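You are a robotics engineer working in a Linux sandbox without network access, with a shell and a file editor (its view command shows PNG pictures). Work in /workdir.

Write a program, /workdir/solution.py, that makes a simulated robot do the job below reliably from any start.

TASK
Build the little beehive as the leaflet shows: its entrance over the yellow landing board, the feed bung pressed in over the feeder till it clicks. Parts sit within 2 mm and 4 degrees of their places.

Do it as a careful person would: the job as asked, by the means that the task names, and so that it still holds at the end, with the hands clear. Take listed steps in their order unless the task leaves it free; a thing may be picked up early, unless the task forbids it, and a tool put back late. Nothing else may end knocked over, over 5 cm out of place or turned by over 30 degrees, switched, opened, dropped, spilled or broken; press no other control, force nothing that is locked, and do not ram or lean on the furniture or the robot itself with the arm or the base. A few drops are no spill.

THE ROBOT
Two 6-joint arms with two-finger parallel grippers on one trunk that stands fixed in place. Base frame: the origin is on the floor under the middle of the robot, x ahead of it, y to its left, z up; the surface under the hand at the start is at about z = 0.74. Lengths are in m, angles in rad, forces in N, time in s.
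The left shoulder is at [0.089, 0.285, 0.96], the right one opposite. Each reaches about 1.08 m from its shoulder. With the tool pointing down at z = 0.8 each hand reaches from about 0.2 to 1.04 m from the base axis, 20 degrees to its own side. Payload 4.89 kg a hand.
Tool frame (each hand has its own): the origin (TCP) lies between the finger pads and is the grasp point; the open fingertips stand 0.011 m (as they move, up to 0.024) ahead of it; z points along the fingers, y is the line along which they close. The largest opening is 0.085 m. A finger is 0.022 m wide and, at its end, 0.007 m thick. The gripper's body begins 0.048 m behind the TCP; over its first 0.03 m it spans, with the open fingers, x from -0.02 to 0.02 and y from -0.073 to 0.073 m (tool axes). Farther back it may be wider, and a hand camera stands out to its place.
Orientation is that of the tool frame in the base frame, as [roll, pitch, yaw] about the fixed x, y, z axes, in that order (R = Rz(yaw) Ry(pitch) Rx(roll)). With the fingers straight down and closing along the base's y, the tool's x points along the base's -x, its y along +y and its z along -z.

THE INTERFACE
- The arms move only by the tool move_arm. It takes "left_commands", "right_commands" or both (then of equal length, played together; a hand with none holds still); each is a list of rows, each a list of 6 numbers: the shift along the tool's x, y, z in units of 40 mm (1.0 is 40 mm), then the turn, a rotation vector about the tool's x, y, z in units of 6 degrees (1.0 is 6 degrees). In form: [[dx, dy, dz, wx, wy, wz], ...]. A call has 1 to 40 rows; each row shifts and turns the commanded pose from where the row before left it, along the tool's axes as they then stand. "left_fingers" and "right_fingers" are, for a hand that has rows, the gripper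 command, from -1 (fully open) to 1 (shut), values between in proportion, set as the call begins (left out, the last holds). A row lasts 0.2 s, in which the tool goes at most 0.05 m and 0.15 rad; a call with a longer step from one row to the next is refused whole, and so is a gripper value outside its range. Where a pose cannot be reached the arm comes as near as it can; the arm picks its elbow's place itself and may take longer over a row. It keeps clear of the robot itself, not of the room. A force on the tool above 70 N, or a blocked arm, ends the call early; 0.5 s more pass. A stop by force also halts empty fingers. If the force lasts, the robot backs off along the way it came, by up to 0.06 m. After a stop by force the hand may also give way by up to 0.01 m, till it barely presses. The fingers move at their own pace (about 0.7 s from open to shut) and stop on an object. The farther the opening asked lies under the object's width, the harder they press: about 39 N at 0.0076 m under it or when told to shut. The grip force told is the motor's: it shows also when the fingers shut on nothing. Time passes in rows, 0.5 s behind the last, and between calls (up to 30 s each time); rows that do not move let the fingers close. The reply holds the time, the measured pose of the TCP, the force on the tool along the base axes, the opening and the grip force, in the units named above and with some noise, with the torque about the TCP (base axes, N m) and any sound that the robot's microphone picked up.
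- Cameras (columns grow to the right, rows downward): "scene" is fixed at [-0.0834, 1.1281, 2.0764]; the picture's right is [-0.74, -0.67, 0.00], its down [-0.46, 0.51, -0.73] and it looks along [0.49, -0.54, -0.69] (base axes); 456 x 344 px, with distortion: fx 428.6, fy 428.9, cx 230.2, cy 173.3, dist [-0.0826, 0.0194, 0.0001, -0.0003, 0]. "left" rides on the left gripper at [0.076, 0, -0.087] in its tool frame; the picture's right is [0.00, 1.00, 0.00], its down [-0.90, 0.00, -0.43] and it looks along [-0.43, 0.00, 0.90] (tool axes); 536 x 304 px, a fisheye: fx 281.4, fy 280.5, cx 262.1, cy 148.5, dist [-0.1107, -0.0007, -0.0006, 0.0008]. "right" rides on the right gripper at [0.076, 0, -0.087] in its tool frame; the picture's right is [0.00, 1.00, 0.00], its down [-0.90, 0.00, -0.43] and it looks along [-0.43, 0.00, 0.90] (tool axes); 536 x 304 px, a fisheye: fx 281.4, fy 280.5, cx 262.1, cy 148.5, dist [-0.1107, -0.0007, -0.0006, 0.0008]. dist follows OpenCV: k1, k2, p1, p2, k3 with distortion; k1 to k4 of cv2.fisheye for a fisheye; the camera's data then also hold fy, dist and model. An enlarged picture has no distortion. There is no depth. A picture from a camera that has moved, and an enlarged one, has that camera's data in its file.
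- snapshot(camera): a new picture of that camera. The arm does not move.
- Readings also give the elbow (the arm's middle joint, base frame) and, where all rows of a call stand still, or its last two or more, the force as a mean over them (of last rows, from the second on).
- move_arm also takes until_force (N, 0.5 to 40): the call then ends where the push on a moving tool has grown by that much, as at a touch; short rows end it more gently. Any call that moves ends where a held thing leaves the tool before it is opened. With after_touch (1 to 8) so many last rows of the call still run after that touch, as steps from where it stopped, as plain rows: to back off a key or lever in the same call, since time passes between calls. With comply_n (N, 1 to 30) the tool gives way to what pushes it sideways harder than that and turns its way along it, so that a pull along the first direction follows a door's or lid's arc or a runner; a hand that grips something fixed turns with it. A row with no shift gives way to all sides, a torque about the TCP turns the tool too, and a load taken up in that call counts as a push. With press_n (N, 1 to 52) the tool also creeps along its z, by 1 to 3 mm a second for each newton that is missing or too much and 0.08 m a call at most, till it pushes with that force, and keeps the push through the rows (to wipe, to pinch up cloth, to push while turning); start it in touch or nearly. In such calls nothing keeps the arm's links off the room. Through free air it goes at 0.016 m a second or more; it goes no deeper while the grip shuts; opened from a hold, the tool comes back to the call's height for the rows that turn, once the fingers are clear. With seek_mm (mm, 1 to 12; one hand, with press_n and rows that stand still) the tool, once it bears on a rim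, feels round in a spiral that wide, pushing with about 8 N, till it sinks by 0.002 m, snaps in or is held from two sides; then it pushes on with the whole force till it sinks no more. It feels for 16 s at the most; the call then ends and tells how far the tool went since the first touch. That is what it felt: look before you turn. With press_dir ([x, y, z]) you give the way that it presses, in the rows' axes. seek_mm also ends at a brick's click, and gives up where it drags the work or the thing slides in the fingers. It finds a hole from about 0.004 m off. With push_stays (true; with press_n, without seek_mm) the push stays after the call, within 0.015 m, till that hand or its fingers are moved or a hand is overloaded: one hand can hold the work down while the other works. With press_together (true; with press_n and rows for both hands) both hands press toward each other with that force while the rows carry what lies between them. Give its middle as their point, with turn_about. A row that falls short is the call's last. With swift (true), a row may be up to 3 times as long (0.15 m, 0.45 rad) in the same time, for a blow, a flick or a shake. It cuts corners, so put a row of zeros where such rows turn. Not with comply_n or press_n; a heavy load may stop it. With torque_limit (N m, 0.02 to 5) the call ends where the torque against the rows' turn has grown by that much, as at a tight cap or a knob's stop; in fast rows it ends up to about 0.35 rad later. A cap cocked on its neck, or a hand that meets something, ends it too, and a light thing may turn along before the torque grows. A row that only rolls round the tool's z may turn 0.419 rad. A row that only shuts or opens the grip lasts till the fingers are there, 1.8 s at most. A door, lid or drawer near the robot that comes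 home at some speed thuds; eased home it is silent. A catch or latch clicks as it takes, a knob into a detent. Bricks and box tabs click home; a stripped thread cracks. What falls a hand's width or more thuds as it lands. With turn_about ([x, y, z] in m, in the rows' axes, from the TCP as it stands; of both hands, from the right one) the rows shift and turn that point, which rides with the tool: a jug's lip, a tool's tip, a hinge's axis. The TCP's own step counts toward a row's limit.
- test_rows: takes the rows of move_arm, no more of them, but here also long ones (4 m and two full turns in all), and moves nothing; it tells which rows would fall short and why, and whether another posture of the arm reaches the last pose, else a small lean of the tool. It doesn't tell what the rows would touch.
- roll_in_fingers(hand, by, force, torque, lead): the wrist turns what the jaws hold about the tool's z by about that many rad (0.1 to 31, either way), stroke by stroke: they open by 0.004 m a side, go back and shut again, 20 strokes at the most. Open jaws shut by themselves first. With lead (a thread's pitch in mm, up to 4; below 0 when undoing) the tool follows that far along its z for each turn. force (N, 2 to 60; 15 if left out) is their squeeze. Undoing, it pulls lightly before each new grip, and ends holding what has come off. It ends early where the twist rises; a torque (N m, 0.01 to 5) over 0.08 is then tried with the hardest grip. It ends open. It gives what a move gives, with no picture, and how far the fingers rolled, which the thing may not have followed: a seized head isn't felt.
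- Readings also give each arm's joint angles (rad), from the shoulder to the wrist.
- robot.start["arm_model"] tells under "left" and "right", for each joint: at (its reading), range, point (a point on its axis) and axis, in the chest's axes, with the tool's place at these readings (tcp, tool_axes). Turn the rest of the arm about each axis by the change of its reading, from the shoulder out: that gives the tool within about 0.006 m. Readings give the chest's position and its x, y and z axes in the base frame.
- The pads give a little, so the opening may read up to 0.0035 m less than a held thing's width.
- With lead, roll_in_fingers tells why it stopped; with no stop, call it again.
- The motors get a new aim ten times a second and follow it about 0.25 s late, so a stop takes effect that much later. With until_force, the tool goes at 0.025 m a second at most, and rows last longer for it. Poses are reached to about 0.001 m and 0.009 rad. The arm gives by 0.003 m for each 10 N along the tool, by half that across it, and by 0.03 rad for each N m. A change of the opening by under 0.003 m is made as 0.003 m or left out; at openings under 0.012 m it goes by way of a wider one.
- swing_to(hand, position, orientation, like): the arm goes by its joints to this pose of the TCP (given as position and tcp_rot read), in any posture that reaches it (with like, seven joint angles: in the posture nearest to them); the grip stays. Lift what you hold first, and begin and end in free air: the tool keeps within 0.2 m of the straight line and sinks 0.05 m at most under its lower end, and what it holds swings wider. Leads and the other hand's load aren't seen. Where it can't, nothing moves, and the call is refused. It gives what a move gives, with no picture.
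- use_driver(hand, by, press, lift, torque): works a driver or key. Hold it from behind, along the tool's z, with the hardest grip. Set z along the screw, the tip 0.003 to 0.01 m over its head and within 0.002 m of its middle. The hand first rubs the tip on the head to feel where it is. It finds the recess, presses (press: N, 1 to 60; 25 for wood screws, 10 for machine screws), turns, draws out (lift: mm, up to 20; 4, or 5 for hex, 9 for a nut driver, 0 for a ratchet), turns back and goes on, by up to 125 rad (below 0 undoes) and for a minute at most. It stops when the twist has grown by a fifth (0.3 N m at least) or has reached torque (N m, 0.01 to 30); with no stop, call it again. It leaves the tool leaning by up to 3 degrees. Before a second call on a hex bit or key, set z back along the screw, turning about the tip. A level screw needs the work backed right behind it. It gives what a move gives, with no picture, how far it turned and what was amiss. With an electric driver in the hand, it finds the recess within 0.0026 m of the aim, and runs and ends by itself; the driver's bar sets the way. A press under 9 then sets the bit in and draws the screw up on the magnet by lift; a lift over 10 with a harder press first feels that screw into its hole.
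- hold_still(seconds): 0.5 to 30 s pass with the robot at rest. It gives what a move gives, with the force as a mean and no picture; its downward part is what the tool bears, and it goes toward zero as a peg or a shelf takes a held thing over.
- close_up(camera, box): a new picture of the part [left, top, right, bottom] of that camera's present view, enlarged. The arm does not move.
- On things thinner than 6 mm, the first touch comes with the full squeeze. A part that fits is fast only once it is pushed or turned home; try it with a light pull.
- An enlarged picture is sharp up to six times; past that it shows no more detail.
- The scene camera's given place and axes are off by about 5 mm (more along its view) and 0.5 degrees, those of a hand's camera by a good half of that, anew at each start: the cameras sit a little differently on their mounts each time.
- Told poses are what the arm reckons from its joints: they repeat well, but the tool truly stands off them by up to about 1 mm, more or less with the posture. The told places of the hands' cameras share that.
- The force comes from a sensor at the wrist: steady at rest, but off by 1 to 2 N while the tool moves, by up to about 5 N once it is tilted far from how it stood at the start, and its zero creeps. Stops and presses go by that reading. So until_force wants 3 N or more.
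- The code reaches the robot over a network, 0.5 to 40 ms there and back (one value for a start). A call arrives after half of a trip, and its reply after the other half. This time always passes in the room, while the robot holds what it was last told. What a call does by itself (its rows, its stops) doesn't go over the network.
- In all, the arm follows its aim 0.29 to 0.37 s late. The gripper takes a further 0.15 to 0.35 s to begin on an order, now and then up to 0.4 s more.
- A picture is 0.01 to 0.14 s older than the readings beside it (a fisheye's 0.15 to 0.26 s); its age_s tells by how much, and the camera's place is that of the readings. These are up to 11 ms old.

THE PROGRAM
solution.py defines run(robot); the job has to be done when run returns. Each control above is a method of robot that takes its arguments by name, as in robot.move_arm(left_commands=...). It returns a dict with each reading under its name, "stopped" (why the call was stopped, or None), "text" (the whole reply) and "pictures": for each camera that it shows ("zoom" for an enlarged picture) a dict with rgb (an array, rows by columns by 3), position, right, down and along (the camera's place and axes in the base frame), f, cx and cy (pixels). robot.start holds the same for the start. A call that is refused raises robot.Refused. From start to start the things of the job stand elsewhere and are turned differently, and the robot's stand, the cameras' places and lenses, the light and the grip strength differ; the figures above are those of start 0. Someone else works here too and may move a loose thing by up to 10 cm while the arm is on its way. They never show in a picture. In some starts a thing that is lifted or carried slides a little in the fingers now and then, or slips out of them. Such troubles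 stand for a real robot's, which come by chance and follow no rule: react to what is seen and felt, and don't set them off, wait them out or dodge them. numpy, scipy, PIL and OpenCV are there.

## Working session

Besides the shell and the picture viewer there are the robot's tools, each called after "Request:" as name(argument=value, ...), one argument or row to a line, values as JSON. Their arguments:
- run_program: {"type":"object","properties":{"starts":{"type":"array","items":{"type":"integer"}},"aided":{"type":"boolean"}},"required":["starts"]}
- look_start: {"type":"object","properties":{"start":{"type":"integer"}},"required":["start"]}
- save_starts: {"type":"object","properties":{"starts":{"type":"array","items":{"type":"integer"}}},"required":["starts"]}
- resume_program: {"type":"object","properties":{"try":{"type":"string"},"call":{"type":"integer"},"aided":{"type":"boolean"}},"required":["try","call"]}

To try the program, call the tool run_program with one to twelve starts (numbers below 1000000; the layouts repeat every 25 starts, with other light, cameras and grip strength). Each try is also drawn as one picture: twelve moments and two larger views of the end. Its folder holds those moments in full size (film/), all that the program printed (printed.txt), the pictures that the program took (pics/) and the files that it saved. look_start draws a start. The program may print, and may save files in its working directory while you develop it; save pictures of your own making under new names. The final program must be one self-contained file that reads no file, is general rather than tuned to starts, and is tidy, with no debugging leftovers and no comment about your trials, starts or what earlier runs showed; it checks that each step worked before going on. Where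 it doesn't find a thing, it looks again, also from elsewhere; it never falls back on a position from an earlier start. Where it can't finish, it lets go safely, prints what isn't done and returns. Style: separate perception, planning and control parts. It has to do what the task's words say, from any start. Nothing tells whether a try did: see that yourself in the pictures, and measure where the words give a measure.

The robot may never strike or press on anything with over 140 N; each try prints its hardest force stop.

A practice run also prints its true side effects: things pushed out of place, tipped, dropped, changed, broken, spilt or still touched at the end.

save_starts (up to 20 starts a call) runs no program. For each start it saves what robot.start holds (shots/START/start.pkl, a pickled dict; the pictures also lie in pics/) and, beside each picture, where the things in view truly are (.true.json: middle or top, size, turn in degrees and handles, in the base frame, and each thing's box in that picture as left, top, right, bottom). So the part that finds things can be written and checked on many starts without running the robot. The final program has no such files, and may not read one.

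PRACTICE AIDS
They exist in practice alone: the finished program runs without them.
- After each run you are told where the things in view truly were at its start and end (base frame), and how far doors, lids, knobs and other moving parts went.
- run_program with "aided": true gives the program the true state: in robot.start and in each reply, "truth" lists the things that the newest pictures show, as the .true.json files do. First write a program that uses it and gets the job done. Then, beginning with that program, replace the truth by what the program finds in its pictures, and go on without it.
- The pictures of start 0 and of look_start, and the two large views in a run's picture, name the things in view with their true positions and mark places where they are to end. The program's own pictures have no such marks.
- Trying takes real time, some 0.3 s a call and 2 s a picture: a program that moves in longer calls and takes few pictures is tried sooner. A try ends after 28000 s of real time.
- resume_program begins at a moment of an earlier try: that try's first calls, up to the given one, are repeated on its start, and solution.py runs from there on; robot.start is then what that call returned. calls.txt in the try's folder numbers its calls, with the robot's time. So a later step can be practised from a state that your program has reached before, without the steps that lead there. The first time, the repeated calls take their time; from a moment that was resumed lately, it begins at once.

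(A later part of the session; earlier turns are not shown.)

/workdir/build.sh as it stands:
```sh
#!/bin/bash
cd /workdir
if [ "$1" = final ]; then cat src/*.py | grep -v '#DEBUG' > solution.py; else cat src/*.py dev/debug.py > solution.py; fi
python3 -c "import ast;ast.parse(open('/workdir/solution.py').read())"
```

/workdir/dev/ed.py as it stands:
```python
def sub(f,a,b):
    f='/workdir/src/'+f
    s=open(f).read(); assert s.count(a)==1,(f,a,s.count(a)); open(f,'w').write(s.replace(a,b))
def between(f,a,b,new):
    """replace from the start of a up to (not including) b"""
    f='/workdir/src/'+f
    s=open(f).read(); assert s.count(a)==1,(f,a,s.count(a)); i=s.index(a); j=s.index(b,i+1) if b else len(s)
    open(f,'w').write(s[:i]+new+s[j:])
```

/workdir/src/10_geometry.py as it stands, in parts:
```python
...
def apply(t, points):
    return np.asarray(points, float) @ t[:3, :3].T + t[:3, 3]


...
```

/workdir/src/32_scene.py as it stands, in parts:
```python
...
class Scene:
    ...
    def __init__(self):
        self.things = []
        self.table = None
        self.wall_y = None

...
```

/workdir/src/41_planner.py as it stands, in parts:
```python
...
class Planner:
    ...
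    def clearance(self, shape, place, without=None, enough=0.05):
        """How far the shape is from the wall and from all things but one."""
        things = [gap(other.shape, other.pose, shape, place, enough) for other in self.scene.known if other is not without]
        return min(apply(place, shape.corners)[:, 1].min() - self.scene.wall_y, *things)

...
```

```bash
cd /workdir/dev; python3 - <<'E'
from ed import *
sub('41_planner.py','return min(apply(place, shape.corners)[:, 1].min() - self.scene.wall_y, *things)','return min(things + [apply(place, shape.corners)[:, 1].min() - self.scene.wall_y])')
sub('32_scene.py','self.wall_y = None','self.wall_y = -np.inf')
E
cd ..; ./build.sh
```

```text
(no output)
```

Request:
run_program(
  starts=[26,27,28,29],
  aided=true,
)

```text
start 26: the program ran to its end; ended at 1301 s after 682 calls; force stops 0; side effects: none; picture: runs/016_start26/film.png
truly, at the start (base frame, m): hive floor middle [0.883, 0.086, 0.75], turned 180.0 degrees; mesh screen middle [0.709, -0.02, 0.749], turned 8.0 degrees; hive body middle [0.954, 0.357, 0.795], turned -34.0 degrees; entrance slide middle [0.747, 0.551, 0.745], turned 7.0 degrees; division board middle [0.739, 0.229, 0.796], turned -86.0 degrees; wax frame middle [0.731, 0.367, 0.788], turned -86.0 degrees; wax frame middle [0.734, 0.321, 0.788], turned -86.0 degrees; wax frame middle [0.736, 0.275, 0.788], turned -86.0 degrees; fondant feeder middle [0.723, 0.084, 0.788], turned -12.0 degrees; crown board middle [0.72, -0.193, 0.755], turned -90.0 degrees; cell plug middle [0.691, -0.333, 0.757], turned 173.0 degrees; hive roof middle [0.923, -0.208, 0.764], turned -95.0 degrees; feed bung middle [0.684, -0.425, 0.753], turned 81.0 degrees; frame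 rack middle [0.734, 0.317, 0.751], turned -86.0 degrees; bung block middle [0.745, -0.375, 0.752], turned -90.0 degrees
truly, at the end (base frame, m): hive floor middle [0.761, 0.062, 0.75], turned 89.0 degrees; hive body middle [0.748, 0.063, 0.809], turned 89.0 degrees; wax frame middle [0.742, 0.001, 0.817], turned -91.0 degrees; fondant feeder middle [0.744, 0.128, 0.808], turned -92.0 degrees; crown board middle [0.743, 0.063, 0.875], turned 89.0 degrees; cell plug middle [0.691, -0.333, 0.757], turned 173.0 degrees; hive roof middle [0.923, -0.208, 0.764], turned -95.0 degrees; feed bung middle [0.744, 0.123, 0.875], turned 79.0 degrees; bung block middle [0.745, -0.375, 0.752], turned -90.0 degrees; frame rack middle [0.734, 0.317, 0.751], turned -87.0 degrees
Trying again, as the feed bung doesn't click home
Trying again, as the feed bung doesn't click home
Trying again, as the feed bung doesn't click home
Trying again, as the feed bung doesn't click home
Trying again, as the feed bung doesn't click home
Trying again, as the feed bung doesn't click home
Trying again, as the feed bung doesn't click home
Trying again, as the feed bung doesn't click home
Trying again, as the feed bung doesn't click home
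Trying again, as the feed bung doesn't click home
Trying again, as the feed bung doesn't click home
Trying again, as the feed bung doesn't click home
Giving up, as the feed bung doesn't click home. Not done: fitting the feed bung, fitting the cell plug, fitting the roof

start 27: the program ran to its end; ended at 805 s after 436 calls; force stops 0; side effects: none; picture: runs/016_start27/film.png
truly, at the start (base frame, m): hive floor middle [0.88, -0.005, 0.75], turned 1.0 degrees; mesh screen middle [0.675, -0.102, 0.749], turned 88.0 degrees; hive body middle [0.898, 0.328, 0.795], turned 99.0 degrees; entrance slide middle [0.766, 0.421, 0.745], turned -175.0 degrees; division board middle [0.734, 0.147, 0.796], turned -88.0 degrees; wax frame middle [0.728, 0.285, 0.788], turned -88.0 degrees; wax frame middle [0.73, 0.239, 0.788], turned -88.0 degrees; wax frame middle [0.732, 0.193, 0.788], turned -88.0 degrees; fondant feeder middle [0.706, 0.05, 0.788], turned 8.0 degrees; crown board middle [0.734, -0.271, 0.755], turned -84.0 degrees; cell plug middle [0.883, -0.43, 0.757], turned -167.0 degrees; hive roof middle [0.923, -0.244, 0.764], turned -93.0 degrees; feed bung middle [0.71, -0.535, 0.753], turned -93.0 degrees; frame rack middle [0.73, 0.235, 0.751], turned -88.0 degrees; bung block middle [0.75, -0.463, 0.752], turned -55.0 degrees
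truly, at the end (base frame, m): hive floor middle [0.761, -0.019, 0.75], turned 1.0 degrees; mesh screen middle [0.734, 0.0, 0.763], turned 1.0 degrees; hive body middle [0.76, -0.005, 0.809], turned 1.0 degrees; entrance slide middle [0.712, -0.08, 0.791], turned 1.0 degrees; division board middle [0.797, 0.001, 0.808], turned 1.0 degrees; wax frame middle [0.698, 0.0, 0.817], turned 1.0 degrees; wax frame middle [0.734, 0.001, 0.817], turned 1.0 degrees; wax frame middle [0.77, 0.0, 0.817], turned 1.0 degrees; fondant feeder middle [0.825, 0.001, 0.808], turned 2.0 degrees; crown board middle [0.761, 0.0, 0.875], turned 1.0 degrees; cell plug middle [0.717, -0.001, 0.87], turned -166.0 degrees; hive roof middle [0.761, 0.001, 0.892], turned -179.0 degrees; frame rack middle [0.73, 0.235, 0.751], turned -88.0 degrees; bung block middle [0.75, -0.463, 0.752], turned -55.0 degrees
Trying again, as the rack with the frames is not to be seen
Trying again, as the fingers missed the mesh screen
Trying again, as the mesh screen has moved
The hive is built.

start 28: the program ran to its end; ended at 1597 s after 934 calls; force stops 0; side effects: none; picture: runs/016_start28/film.png
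truly, at the start (base frame, m): hive floor middle [0.879, 0.017, 0.75], turned 86.0 degrees; mesh screen middle [0.7, -0.065, 0.749], turned 5.0 degrees; hive body middle [1.026, 0.309, 0.795], turned 176.0 degrees; entrance slide middle [0.769, 0.112, 0.745], turned 163.0 degrees; division board middle [0.719, 0.202, 0.796], turned -97.0 degrees; wax frame middle [0.737, 0.338, 0.788], turned -97.0 degrees; wax frame middle [0.731, 0.293, 0.788], turned -97.0 degrees; wax frame middle [0.725, 0.247, 0.788], turned -97.0 degrees; fondant feeder middle [0.66, 0.09, 0.788], turned -8.0 degrees; crown board middle [0.715, -0.286, 0.755], turned -91.0 degrees; cell plug middle [0.696, -0.498, 0.757], turned 74.0 degrees; hive roof middle [0.878, -0.249, 0.764], turned -92.0 degrees; feed bung middle [0.769, -0.504, 0.753], turned 114.0 degrees; frame rack middle [0.731, 0.289, 0.751], turned -97.0 degrees; bung block middle [0.695, -0.425, 0.752], turned -90.0 degrees
truly, at the end (base frame, m): hive floor middle [0.722, -0.059, 0.75], turned -1.0 degrees; mesh screen middle [0.696, -0.04, 0.763], turned 180.0 degrees; hive body middle [0.723, -0.046, 0.809], turned 0.0 degrees; entrance slide middle [0.672, -0.119, 0.791], turned 0.0 degrees; wax frame middle [0.661, -0.039, 0.817], turned 180.0 degrees; fondant feeder middle [0.789, -0.04, 0.808], turned 0.0 degrees; crown board middle [0.723, -0.041, 0.875], turned 0.0 degrees; cell plug middle [0.696, -0.498, 0.757], turned 74.0 degrees; hive roof middle [0.878, -0.249, 0.764], turned -92.0 degrees; feed bung middle [0.768, -0.504, 0.754], turned 113.0 degrees; bung block middle [0.695, -0.425, 0.752], turned -90.0 degrees; frame rack middle [0.73, 0.29, 0.751], turned -98.0 degrees
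Trying again, as the division board slipped out of the fingers
Trying again, as the division board doesn't go in
Trying again, as the fingers met something on their way to the division board
Trying again, as the fingers met something on their way to the division board
Trying again, as the crown board is not where it was
Trying again, as there is no way to move the feed bung
Trying again, as there is no way to move the feed bung
Trying again, as there is no way to move the feed bung
Trying again, as there is no way to move the feed bung
Trying again, as there is no way to move the feed bung
Trying again, as there is no way to move the feed bung
Trying again, as there is no way to move the feed bung
Trying again, as there is no way to move the feed bung
Trying again, as there is no way to move the feed bung
Trying again, as there is no way to move the feed bung
Trying again, as there is no way to move the feed bung
Giving up, as there is no way to move the feed bung. Not done: fitting the feed bung, fitting the cell plug, fitting the roof

start 29: the program did not end by itself; ended at 561 s after 320 calls; force stops 0; side effects: none; picture: runs/016_start29/film.png
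truly, at the start (base frame, m): hive floor middle [0.888, 0.104, 0.75], turned 109.0 degrees; mesh screen middle [0.657, 0.024, 0.749], turned -169.0 degrees; hive body middle [0.874, 0.337, 0.795], turned 5.0 degrees; entrance slide middle [0.702, 0.533, 0.755], turned 142.0 degrees; division board middle [0.695, 0.325, 0.796], turned -89.0 degrees; wax frame middle [0.693, 0.463, 0.788], turned -89.0 degrees; wax frame middle [0.694, 0.417, 0.788], turned -89.0 degrees; wax frame middle [0.694, 0.371, 0.788], turned -89.0 degrees; fondant feeder middle [0.688, 0.125, 0.788], turned -65.0 degrees; crown board middle [0.703, -0.15, 0.755], turned -88.0 degrees; cell plug middle [0.593, -0.178, 0.757], turned 129.0 degrees; hive roof middle [0.877, -0.147, 0.764], turned -92.0 degrees; feed bung middle [0.808, -0.315, 0.753], turned -146.0 degrees; bung block middle [0.695, -0.325, 0.752], turned -90.0 degrees; frame rack middle [0.694, 0.413, 0.751], turned -89.0 degrees
truly, at the end (base frame, m): hive floor middle [0.7, 0.1, 0.75], turned 90.0 degrees; mesh screen middle [0.681, 0.074, 0.763], turned 90.0 degrees; hive body middle [0.686, 0.099, 0.809], turned 90.0 degrees; entrance slide middle [0.702, 0.533, 0.755], turned 142.0 degrees; division board middle [0.695, 0.325, 0.796], turned -89.0 degrees; wax frame middle [0.693, 0.463, 0.788], turned -89.0 degrees; wax frame middle [0.694, 0.417, 0.788], turned -89.0 degrees; wax frame middle [0.694, 0.371, 0.788], turned -89.0 degrees; fondant feeder middle [0.845, 0.5, 0.788], turned -67.0 degrees; crown board middle [0.703, -0.15, 0.755], turned -88.0 degrees; cell plug middle [0.593, -0.178, 0.757], turned 129.0 degrees; hive roof middle [0.877, -0.147, 0.764], turned -92.0 degrees; feed bung middle [0.808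, -0.315, 0.753], turned -146.0 degrees; bung block middle [0.695, -0.325, 0.752], turned -90.0 degrees; frame rack middle [0.694, 0.413, 0.751], turned -89.0 degrees
Trying again, as the mesh screen slipped out of the fingers
Trying again, as the floor slipped out of the fingers
Trying again, as the left hand fell short (stopped in row 5 (left hand): the held thing left the tool; the commanded pose is now the measured one)
Trying again, as the entrance slide has moved
Trying again, as the entrance slide has moved
Trying again, as the entrance slide has moved
Trying again, as the entrance slide has moved
Trying again, as the entrance slide has moved
```

```bash
cd /workdir/runs; cut -c1-170 016_start29/log.txt; tail -5 016_start29/printed.txt; tail -3 016_start29/calls.txt
```

```text
  locate body q0.39 (needs 0.13) [0.873 0.342 0.74 ]
  locate roof q0.46 (needs 0.13) [ 0.877 -0.147  0.74 ]
  locate floor q0.38 (needs 0.13) [0.869 0.098 0.74 ]
  locate crown board q0.38 (needs 0.13) [ 0.703 -0.15   0.74 ]
  locate feeder q0.29 (needs 0.13) [0.688 0.125 0.74 ]
  locate mesh screen q0.40 (needs 0.13) [0.657 0.024 0.74 ]
  locate feed bung q0.42 (needs 0.13) [ 0.807 -0.315  0.74 ]
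  locate cell plug q0.30 (needs 0.13) [ 0.592 -0.178  0.74 ]
  locate entrance slide q0.51 (needs 0.13) [0.679 0.504 0.765]
  locate bung block q0.37 (needs 0.13) [ 0.695 -0.326  0.74 ]
cams [-2.6  1.7  1.7 -0.3 -0.2  0.2] [-3.1  1.2 -2.2 -0.1  0.1 -0.2] 16 wall -0.63 real 111
site [0.68 0.1 ] 90
shift feeder left to [0.845 0.5  ] cost 0.0
  #1 update feeder q0.25 d[ 0.5 -0.2 -0.1] r[ 0.   0.  -0.3] | err[ 0.7 -0.4 -0.1] yaw -0.2 tilt 0
  #2 grasped feeder q0.13 d[-0.6 -2.3 -0. ] r[ 0.1 -0.  -1.8] | err[-0.8 -1.   0.1] yaw 1.6 tilt 0
    bias [ 0.1 -1.2 -2.4] [ 0.1  0.2 -1.7]
  #3 held 0.54/0.54 slid -0.1 feeder q0.54 d[-0.   0.  -0.1] r[ 0.  0. -0.] | err[-0.2 -0.2  0.1] yaw 2.0 tilt 0
shift mesh screen right to [ 0.72  -0.425] cost 0.0
  #4 update mesh screen q0.45 d[0.2 0.5 0.1] r[ 0.  -0.   0.3] | err[-0.   0.1  0.1] yaw -0.3 tilt 0
  #5 grasped mesh screen q0.53 d[-0.5  1.7 -0.1] r[-0.  0. -0.] | err[-1.3  0.7 -0.2] yaw -0.2 tilt 0
    bias [-0.5  0.1  2. ] [0.2 0.5 0. ]
MISHAP the mesh screen slipped out of the fingers 114.6
  locate rack q0.03 (needs 0.31) [ 0.717 -0.479  0.74 ]
  locate mesh screen q0.34 (needs 0.13) [ 0.665 -0.022  0.74 ]
shift mesh screen right to [ 0.67  -0.425] cost 0.0
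  #6 update mesh screen q0.41 d[-0.   0.4  0. ] r[-0.  -0.   0.1] | err[-0.1  0.6  0.1] yaw -0.0 tilt 0
  #7 grasped mesh screen q0.51 d[-0.6  1.1 -0.1] r[-0.   0.   0.2] | err[-0.5  0.7 -0.2] yaw -0.2 tilt 0
    bias [-0.5  0.1  1.9] [ 0.3 -0.1  0.1]
  #8 held 0.47/0.49 slid 0.0 mesh screen q0.49 d[ 0.1 -0.4 -0.1] r[-0.2 -0.5  0.1] | err[-1.1  0.3  0.4] yaw -0.2 tilt 0
shift floor left to [0.68 0.1 ] cost 0.1
  #9 update floor q0.51 d[ 0.5 -0.6 -0.1] r[-0.   0.  -0.1] | err[-0.2 -0.5 -0.2] yaw -0.4 tilt 0
  #10 grasped floor q0.37 d[ 0.  -0.2  0.1] r[-0. -0. -0.] | err[0.4 0.2 0.2] yaw -0.4 tilt 0
    bias [-0.2  0.1  0.4] [0.4 0.5 0.2]
MISHAP the floor slipped out of the fingers 202.9
MISHAP the left hand fell short (stopped in row 5 (left hand): the held thing left the tool; the commanded pose is now the measured one) 204.7
  locate rack q0.08 (needs 0.31) [0.847 0.065 0.74 ]
  locate floor q0.37 (needs 0.13) [0.872 0.099 0.74 ]
shift floor left to [0.68 0.1 ] cost 0.1
  #11 update floor q0.46 d[ 0.2  0.3 -0.1] r[-0.   0.  -0.1] | err[-0.2  0.1 -0.2] yaw -0.4 tilt 0
  #12 grasped floor q0.45 d[-0.2 -1.3  0.1] r[-0.  -0.   0.1] | err[-0.6 -0.2  0.4] yaw -0.5 tilt 0
    bias [-0.   0.2 -0.4] [ 0.2 -0.2  0.1]
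  #13 held 0.50/0.50 slid 0.2 floor q0.50 d[-0.  -0.3 -0.2] r[-0.2  0.1  0.2] | err[-0.9  0.1  0.5] yaw 0.1 tilt 0
STEP mesh screen right tilt 0 cost 0.8 t=277.3
  #14 update mesh screen q0.45 d[0.  0.6 0. ] r[-0. -0. -0.] | err[1.  0.6 0. ] yaw -0.2 tilt 0
  #15 grasped mesh screen q0.51 d[-0.3 -0.3 -0.1] r[-0.   0.   0.1] | err[-1.3  0.4 -0.1] yaw -0.3 tilt 0
    bias [-0.5  0.   2.1] [0.2 0.5 0.1]
  #16 held 0.51/0.53 slid 3.3 mesh screen q0.53 d[0.3 0.1 3.4] r[-0.3  0.3 -0.1] | err[-0.1  0.2  0.1] yaw 0.0 tilt 0
  #17 update floor q0.52 d[ 0.6 -1.4 -0. ] r[-0.  -0.   0.4] | err[-0.4 -0.4 -0. ] yaw 0.4 tilt 0
  lowered: over 0.5 of 6, off [-1.1  0.6] F [-0.1 -0.9  1.2]
  #18 inspect mesh screen q0.45 d[ 0.8 -0.2  0. ] r[-0.   0.  -0.1] | err[-0.6  0.1  0. ] yaw 0.3 tilt 0
STEP body left tilt 0 cost 0.3 t=313.0
  #19 update floor q0.42 d[-0.5  0.3 -0. ] r[-0.  -0.   0.3] | err[-0.9 -1.  -0. ] yaw 0.7 tilt 0
  #20 update body q0.38 d[ 0.1  0.  -0.1] r[-0. -0.  0.] | err[ 0.1 -0.2 -0.3] yaw 0.1 tilt 0
  #21 grasped body q0.38 d[ 0.6 -0.1  0.2] r[0.2 0.  0.1] | err[ 0.5 -0.3  0.5] yaw 0.1 tilt 0
    bias [-0.1  0.   0. ] [ 0.1 -0.1 -0. ]
  #22 held 0.36/0.36 slid -0.0 body q0.36 d[-0.1 -0.1  0.1] r[ 0.2 -0.  -0. ] | err[-0.3  0.2  0.2] yaw 0.5 tilt 0
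  lowered: over -0.0 of 6, off [0.3 0. ] F [-2.1  0.7  5.2]
  #23 inspect body q0.28 d[ 0.2  0.2 -0.1] r[-0.   0.  -0.2] | err[ 0.   0.6 -0.2] yaw 0.4 tilt 0
STEP entrance slide right tilt 0 cost 1.8 t=359.5
  #24 update entrance slide q0.66 d[0.9 0.8 0.1] r[-1.9 -0.5 -0. ] | err[ 0.2  0.2 -0.7] yaw 0.1 tilt 95
MISHAP the entrance slide has moved 367.2
STEP entrance slide right tilt 0 cost 1.8 t=367.2
  #25 update entrance slide q0.69 d[-0.5 -0.3  0.8] r[ 0.1 -0.9  0.2] | err[-0.3 -0.1  0.1] yaw 0.3 tilt 95
MISHAP the entrance slide has moved 372.5
  hive q0.32 moved [ 0.3  0.3 -0.1]
  locate rack q0.03 (needs 0.32) [ 0.715 -0.48   0.74 ]
STEP entrance slide right tilt 0 cost 1.8 t=405.7
  #26 update entrance slide q0.68 d[ 0.2 -0.  -0.1] r[ 0.2 -0.7  0. ] | err[-0.1 -0.1  0. ] yaw 0.3 tilt 95
MISHAP the entrance slide has moved 425.8
  hive q0.31 moved [ 0.1  0.  -0.1]
  locate rack q0.03 (needs 0.30) [0.687 0.657 0.74 ]
STEP entrance slide right tilt 0 cost 1.8 t=460.2
  #27 update entrance slide q0.68 d[ 0.1  0.1 -0.8] r[ 0.1  0.5 -0.2] | err[ 0.  -0.  -0.8] yaw 0.1 tilt 95
MISHAP the entrance slide has moved 481.9
  hive q0.37 moved [-0.4  0.   0. ]
  locate rack q0.02 (needs 0.31) [ 0.716 -0.48   0.74 ]
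STEP entrance slide right tilt 0 cost 1.8 t=515.9
  #28 update entrance slide q0.65 d[-0.   0.   0.2] r[-0.3  0.1  0.2] | err[-0.   0.  -0.6] yaw 0.3 tilt 95
MISHAP the entrance slide has moved 528.9
Trying again, as the entrance slide has moved
Trying again, as the entrance slide has moved
Trying again, as the entrance slide has moved
Trying again, as the entrance slide has moved
Trying again, as the entrance slide has moved
318 558.0 s snapshot
319 558.0 s snapshot
320 561.2 s move_arm
```

View /workdir/runs/016_start29/film.png

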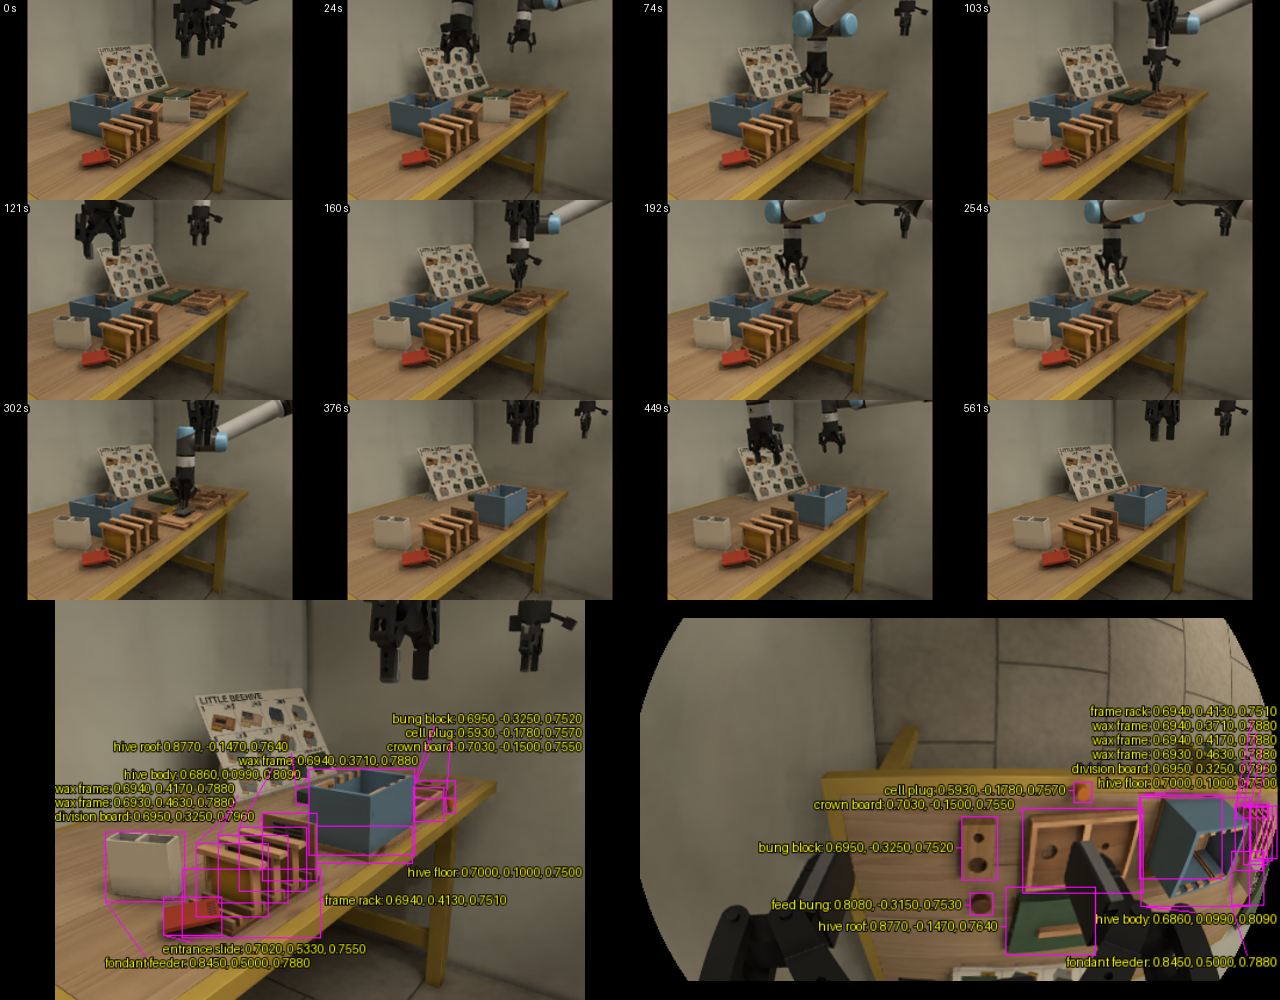

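```bash
cd /workdir/runs; awk '$1>105 && $1<120 || $1>197 && $1<207' 016_start29/moves.txt | cut -c1-260; echo; grep -v bias 016_start26/log.txt | cut -c1-150 | sed -n '11,112p'
```

```text
107.1 right 12 {'until_force': 6} [0.6561, 0.0255, 0.7701] F [0.2, -0.4, 0.4] [0.05, 0.03, 0.02] w 0.018 0.0  
108.8 right 2 {'right_fingers': 1.0} [0.6561, 0.0255, 0.7702] F [0.1, -0.1, 0.4] [-0.01, 0.01, 0.01] w 0.0047 35.9  
112.1 right 7 {'until_force': 15} [0.6563, 0.0253, 0.7959] F [0.1, 0.0, -1.1] [-0.01, 0.01, -0.01] w 0.0047 35.2  
114.6 right 23 {} [0.6735, -0.1016, 0.8154] F [0.0, -0.2, -0.2] [0.03, 0.02, 0.01] w 0.0 29.3 stopped in row 8 (right hand): the held thing left the tool; the commanded pose is now the measured one 
118.1 right 13 {} [0.4809, -0.3613, 1.0796] F [0.3, -0.1, -0.7] [0.01, 0.06, 0.01] w 0.0 29.3  
198.1 left 12 {'until_force': 4} [0.8297, 0.0863, 0.7772] F [-0.7, -0.6, 0.1] [0.09, -0.11, 0.0] w 0.0372 0.0  
198.9 left 1 {} [0.8295, 0.0863, 0.7792] F [-0.2, 0.1, -0.1] [0.0, -0.04, 0.01] w 0.0372 0.1  
200.6 left 2 {'left_fingers': 1.0} [0.8296, 0.0863, 0.7794] F [-0.3, -0.2, 0.4] [0.11, -0.32, 0.0] w 0.0255 38.7  
202.9 left 7 {'until_force': 15} [0.8299, 0.0861, 0.7834] F [-1.7, 0.7, 5.5] [0.01, -0.02, -0.02] w 0.0 29.0 stopped in row 3 (left hand): the force on the tool changed by as much as was asked; the commanded pose now li 
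204.7 left 18 {} [0.7851, 0.1218, 0.819] F [-0.3, -0.3, -0.1] [0.04, -0.05, 0.0] w 0.0 30.2 stopped in row 5 (left hand): the held thing left the tool; the commanded pose is now the measured one 

cams [ 0.4  0.9 -2.8 -0.1  0.1  0.4] [-3.  -4.1  4.  -0.3  0.1 -0.2] 16 wall -0.68 real 109
site [0.74 0.06] 90
shift feeder left to [0.845 0.525] cost 0.0
  #1 update feeder q0.43 d[-0.3  0.6 -0.1] r[-0.  -0.  -0.2] | err[-0.2  0.4 -0.2] yaw 0.1 tilt 0
  #2 grasped feeder q0.31 d[-0.4  0.2  0.1] r[ 0.  -0.  -0.7] | err[-0.3 -0.4  0.3] yaw 0.7 tilt 0
  #3 held 0.65/0.65 slid 0.0 feeder q0.65 d[ 0.3 -0.1  0. ] r[0.1 0.1 0.2] | err[ 0.  -0.5  0.3] yaw -0.0 tilt 0
shift mesh screen right to [ 0.795 -0.475] cost 0.0
  #4 update mesh screen q0.30 d[-0.   0.8  0. ] r[-0.  -0.   0.7] | err[-0.3  0.1  0.1] yaw 0.1 tilt 0
  #5 grasped mesh screen q0.45 d[-1.2 -0.9 -0.1] r[-0.   0.  -0.1] | err[-0.9 -0.8 -0.2] yaw 0.2 tilt 0
  #6 held 0.38/0.39 slid -0.0 mesh screen q0.39 d[-0.1 -0.   0.1] r[ 0.3 -0.   0.1] | err[-0.6 -0.4  0.5] yaw 0.1 tilt 0
shift floor left to [0.74 0.06] cost 0.6
  #7 update floor q0.39 d[ 0.2  1.  -0.1] r[ 0.   0.  -0.2] | err[-0.4  0.4 -0.3] yaw -0.4 tilt 0
  #8 grasped floor q0.49 d[-0.5 -0.5 -0. ] r[-0.  -0.1  0.4] | err[-0.  -0.1  0.2] yaw -0.8 tilt 0
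  #9 held 0.44/0.44 slid 0.6 floor q0.44 d[-0.5  0.1  0.5] r[-0.3  0.3 -0.2] | err[-0.3  0.1  0.9] yaw -0.1 tilt 0
STEP mesh screen right tilt 0 cost 0.8 t=159.2
  #10 update mesh screen q0.55 d[-1.3 -0.   0. ] r[0.  0.  0.1] | err[-0.3 -1.   0. ] yaw -0.5 tilt 0
  #11 grasped mesh screen q0.45 d[-0.7  1.9 -0.1] r[-0.   0.  -0.3] | err[-0.1 -0.1 -0.1] yaw -0.2 tilt 0
  #12 held 0.58/0.58 slid 0.0 mesh screen q0.58 d[-0.1  0.  -0. ] r[-0.  -0.1 -0. ] | err[-0.5  0.3 -0.3] yaw -0.0 tilt 0
  #13 update floor q0.45 d[ 0.1 -0.8 -0. ] r[ 0. -0. -0.] | err[ 0.1 -1.8 -0. ] yaw -0.0 tilt 0
  lowered: over 0.4 of 6, off [0.7 0.6] F [0.  0.6 0.8]
  #14 inspect mesh screen q0.46 d[0.3 0.3 0. ] r[ 0. -0.  0.] | err[-0.2  0.3  0. ] yaw 0.0 tilt 0
STEP body left tilt 0 cost 0.9 t=194.9
  #15 update floor q0.30 d[-0.4  1.  -0. ] r[-0.  -0.  -0.1] | err[-0.3  0.2 -0. ] yaw -0.1 tilt 0
  #16 update body q0.40 d[ 0.1 -0.3 -0.1] r[-0.  0. -0.] | err[ 0.4 -0.2 -0.3] yaw 0.1 tilt 0
  #17 grasped body q0.43 d[ 0.1  0.2 -0.1] r[0. 0. 0.] | err[-0.4  0.2  0.1] yaw 0.1 tilt 0
  #18 held 0.35/0.35 slid 0.3 body q0.35 d[-0.2 -0.3  0.4] r[ 0.6 -0.1 -0.1] | err[-0.1  0.1  0.2] yaw -0.1 tilt 0
  lowered: over -0.0 of 6, off [-0.1 -0.2] F [ 0.3 -0.4 -2.6]
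  #19 inspect body q0.34 d[-0.4 -0.1 -0.1] r[ 0.  0. -0.] | err[-0.2 -0.3 -0.2] yaw -0.1 tilt 0
STEP entrance slide right tilt 0 cost 2.5 t=245.2
  #20 update entrance slide q0.58 d[-1.1 -0.1  2.4] r[1.6 1.4 2.1] | err[0.1 0.5 0.6] yaw 0.4 tilt 73
  #21 held 0.49/0.49 slid 0.3 entrance slide q0.49 d[-0.7  0.4 -0.1] r[ 0.1 -0.6  0.1] | err[-0.2  0.5 -0.7] yaw 0.4 tilt 73
  #22 held 0.49/0.54 slid 0.5 entrance slide q0.54 d[ 0.2  0.2 -0.5] r[ 0.1  0.4 -0.1] | err[-0.6 -0.1 -0.8] yaw -0.1 tilt 37
  #23 taker entrance slide q0.45 d[ 0.1 -1.3  0. ] r[-1.9  0.4  0. ] | err[-0.1 -1.3  1. ] yaw -0.0 tilt 37
  #24 held 0.59/0.57 slid 2.2 entrance slide q0.59 d[0.6 0.1 1.8] r[-0.2  2.1 -0. ] | err[ 0.1 -0.6 -0.2] yaw 0.1 tilt 0
  #25 update body q0.45 d[ 0.5 -1.3  0.1] r[-0.  -0.   0.1] | err[ 0.7 -1.1  0.1] yaw -0.0 tilt 0
  lowered: over -0.1 of 51, off [0.6 0.2] F [-0.2  0.6  1.4]
  #26 inspect entrance slide q0.27 d[ 1.2  0.3 -0. ] r[-0.   0.   0.3] | err[0.5 1.1 0.1] yaw 0.2 tilt 0
STEP division board left tilt 0 cost 0.0 t=315.1
  #27 update division board q0.40 d[-1.6 -0.1  0. ] r[ 0.  -0.   0.2] | err[-1.4  0.2  0.5] yaw -0.4 tilt 0
  #28 grasped division board q0.48 d[-1.7 -0.7 -0. ] r[-0.  -0.   0.4] | err[-0.2 -0.4 -0.5] yaw -0.7 tilt 1
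  #29 held 0.42/0.43 slid -1.2 division board q0.43 d[0.4 0.1 0. ] r[ 0.1  0.3 -0.3] | err[ 0.1 -0.3 -0. ] yaw 0.3 tilt 0
  #30 update body q0.62 d[ 0.6  1.5 -0.1] r[ 0. -0. -0.] | err[0.3 0.3 0. ] yaw -0.1 tilt 0
  lowered: over 0.0 of 104, off [-0.9  0.1] F [ 0.6 -1.2 -0.1]
  #31 inspect division board q0.45 d[0.1 2.9 0. ] r[-0.   0.  -0.3] | err[-0.5  3.1  0.5] yaw -0.4 tilt 0
STEP feeder left tilt 0 cost 0.5 t=357.4
  #32 update feeder q0.31 d[-0.4 -0.2 -0.1] r[-0.  -0.  -0.8] | err[-1.4 -0.2 -0.1] yaw -0.6 tilt 0
  #33 grasped feeder q0.35 d[-0.5 -1.7  0.2] r[ 0.  -0.  -0.1] | err[0.2 0.  0.3] yaw 0.5 tilt 0
  #34 held 0.60/0.60 slid 0.1 feeder q0.60 d[0.3 0.1 0. ] r[-0.1  0.1 -0. ] | err[1.1 0.1 0.2] yaw -0.1 tilt 1
  #35 update body q0.64 d[-0.2  1.2 -0.1] r[-0.  -0.  -0.2] | err[ 0.1 -0.5 -0.1] yaw -0.3 tilt 0
  lowered: over -0.3 of 104, off [ 0.6 -0.2] F [ 0.3 -0.2 -2.3]
  #36 inspect feeder q0.36 d[ 0.6 -0.1 -0.1] r[-0.   0.  -0.7] | err[ 0.5  0.  -0.2] yaw 0.1 tilt 0
STEP wax frame left tilt 0 cost 2.0 t=396.7
  #37 update wax frame q0.41 d[-0.  -0.1  0. ] r[ 0.  -0.   0.1] | err[0.4 0.  0.4] yaw -0.5 tilt 0
  #38 grasped wax frame q0.53 d[-0.2  0.9 -0. ] r[-0.  -0.   0.3] | err[-0.6  0.9  0.5] yaw 0.1 tilt 0
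  #39 held 0.59/0.60 slid 0.2 wax frame q0.60 d[ 0.6  0.  -0.1] r[-0.   0.7 -0. ] | err[0.2 0.3 0.5] yaw 0.4 tilt 0
  #40 update body q0.62 d[ 0.7  0.2 -0.1] r[ 0.   0.  -0.1] | err[ 0.8 -0.3 -0.1] yaw -0.3 tilt 0
  lowered: over 1.2 of 88, off [0. 0.] F [-2.8  0.   3.4]
  #41 inspect wax frame q0.26 d[ 0.1 -0.   0. ] r[ 0.   0.  -0.1] | err[-0.2  0.7 -0.6] yaw -0.4 tilt 0
STEP wax frame left tilt 0 cost 1.4 t=436.4
  #42 update wax frame q0.49 d[-0.  -0.1  0. ] r[ 0.  -0.   0.1] | err[-0.3  0.   0.4] yaw 0.5 tilt 0
  #43 grasped wax frame q0.45 d[ 0.2  0.7 -0.1] r[-0.  -0.   0.1] | err[0.5 0.8 0.5] yaw 0.4 tilt 0
  #44 held 0.69/0.68 slid 0.8 wax frame q0.69 d[1.5 0.1 0.2] r[-0.   1.3  0.1] | err[1.7 0.7 0.4] yaw -0.4 tilt 0
  #45 update body q0.53 d[0.  0.1 0. ] r[ 0.  -0.   0.2] | err[ 0.8 -0.1 -0.1] yaw -0.2 tilt 0
  lowered: over 1.1 of 88, off [-0.5 -0.7] F [ 0.7 -0.2 -0.3]
  #46 inspect wax frame q0.44 d[ 0.2 -2.5  0. ] r[ 0.   0.  -0.2] | err[ 0.1 -2.8 -0.6] yaw -0.4 tilt 0
STEP wax frame left tilt 0 cost 2.7 t=472.7
  #47 update wax frame q0.53 d[-0.4  0.   0. ] r[ 0.  -0.  -0.1] | err[-0.4  0.   0.4] yaw 0.3 tilt 0
  #48 grasped wax frame q0.50 d[ 0. -0. -0.] r[ 0.  -0.  -0.1] | err[0.4 0.  0.6] yaw 0.5 tilt 0
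  #49 held 0.71/0.71 slid 0.8 wax frame q0.71 d[ 1.6 -0.   0.5] r[-0.   2.9  0.1] | err[1.6 0.4 0.8] yaw -0.2 tilt 1
  #50 update body q0.49 d[-0.1 -0.1  0. ] r[ 0.  -0.  -0.1] | err[ 0.8 -0.2 -0.1] yaw -0.3 tilt 0
  lowered: over 1.4 of 88, off [0.  0.9] F [-0.6 -0.2  0.3]
  #51 inspect wax frame q0.28 d[ 0.1 -9.   0. ] r[ 0.   0.  -0.6] | err[-0.1 -8.9 -0.6] yaw -0.9 tilt 0
STEP crown board right tilt 0 cost 1.0 t=509.6
  #52 update body q0.27 d[-1. -2.  0.] r[-0.   0.  -0.2] | err[-0.3 -2.2 -0.1] yaw -0.4 tilt 0
  #53 update crown board q0.58 d[ 0.4 -0.1 -0.1] r[ 0. -0. -0.] | err[-0.  -1.2 -0.1] yaw -0.4 tilt 0
  #54 grasped crown board q0.57 d[-0.3  1.1 -0.1] r[-0.   0.   0.1] | err[-0.3 -1.  -0.1] yaw -0.5 tilt 0
  #55 held 0.48/0.48 slid -0.2 crown board q0.48 d[-0.2  0.1 -0. ] r[-0.   0.2 -0.1] | err[-0.1  0.5 -0.5] yaw 0.2 tilt 0
  lowered: over -0.1 of 4, off [0.2 0.1] F [-0.1  0.2  1.3]
  #56 inspect crown board q0.26 d[-0.2 -0.3  0.1] r[0.  0.  0.1] | err[-1.4  0.5  0. ] yaw -0.3 tilt 0
STEP feed bung right tilt 15 cost 1.7 t=592.9
  #57 update feed bung q0.33 d[ 0.7  0.  -0.1] r[-0. -0. -0.] | err[-0.8 -0.8  0.3] yaw 9.0 tilt 0
  #58 grasped feed bung q0.21 d[-0.8 -0.6  0.3] r[ 0.  0. -0.] | err[0.1 1.  0.7] yaw 9.0 tilt 1
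  #59 held 0.23/0.24 slid 2.8 feed bung q0.24 d[-2.1  0.4  2.8] r[-1.7 -1.7  0.5] | err[-2.   0.1  3.1] yaw 8.5 tilt 1
  #60 update crown board q0.63 d[0.4 0.4 0.1] r[0.  0.  0.2] | err[-0.4 -0.7  0. ] yaw -0.2 tilt 0
  lowered: over 7.7 of 11, off [-0.2  0.6] F [-0.6  1.5  0.8]
  #61 inspect feed bung q0.18 d[ 3.7 -0.   0. ] r[-0. -0. -0.] | err[ 2.1  0.2 -5.5] yaw 11.8 tilt 20
  SOUND 'snap' 637.5
  pressed to 3.0 1
  pressed to 2.9 1
MISHAP the feed bung doesn't click home 648.5
  hive q0.34 moved [ 0.7  1.1 -0.3]
  pressed to 3.3 1
  pressed to 3.3 1
MISHAP the feed bung doesn't click home 705.4
  hive q0.46 moved [ 0.5  0.3 -0.1]
  pressed to 3.5 1
  pressed to 3.7 1
MISHAP the feed bung doesn't click home 761.8
  hive q0.41 moved [-0.2  0.2  0. ]
  pressed to 3.6 1
  pressed to 3.2 1
MISHAP the feed bung doesn't click home 820.4
```

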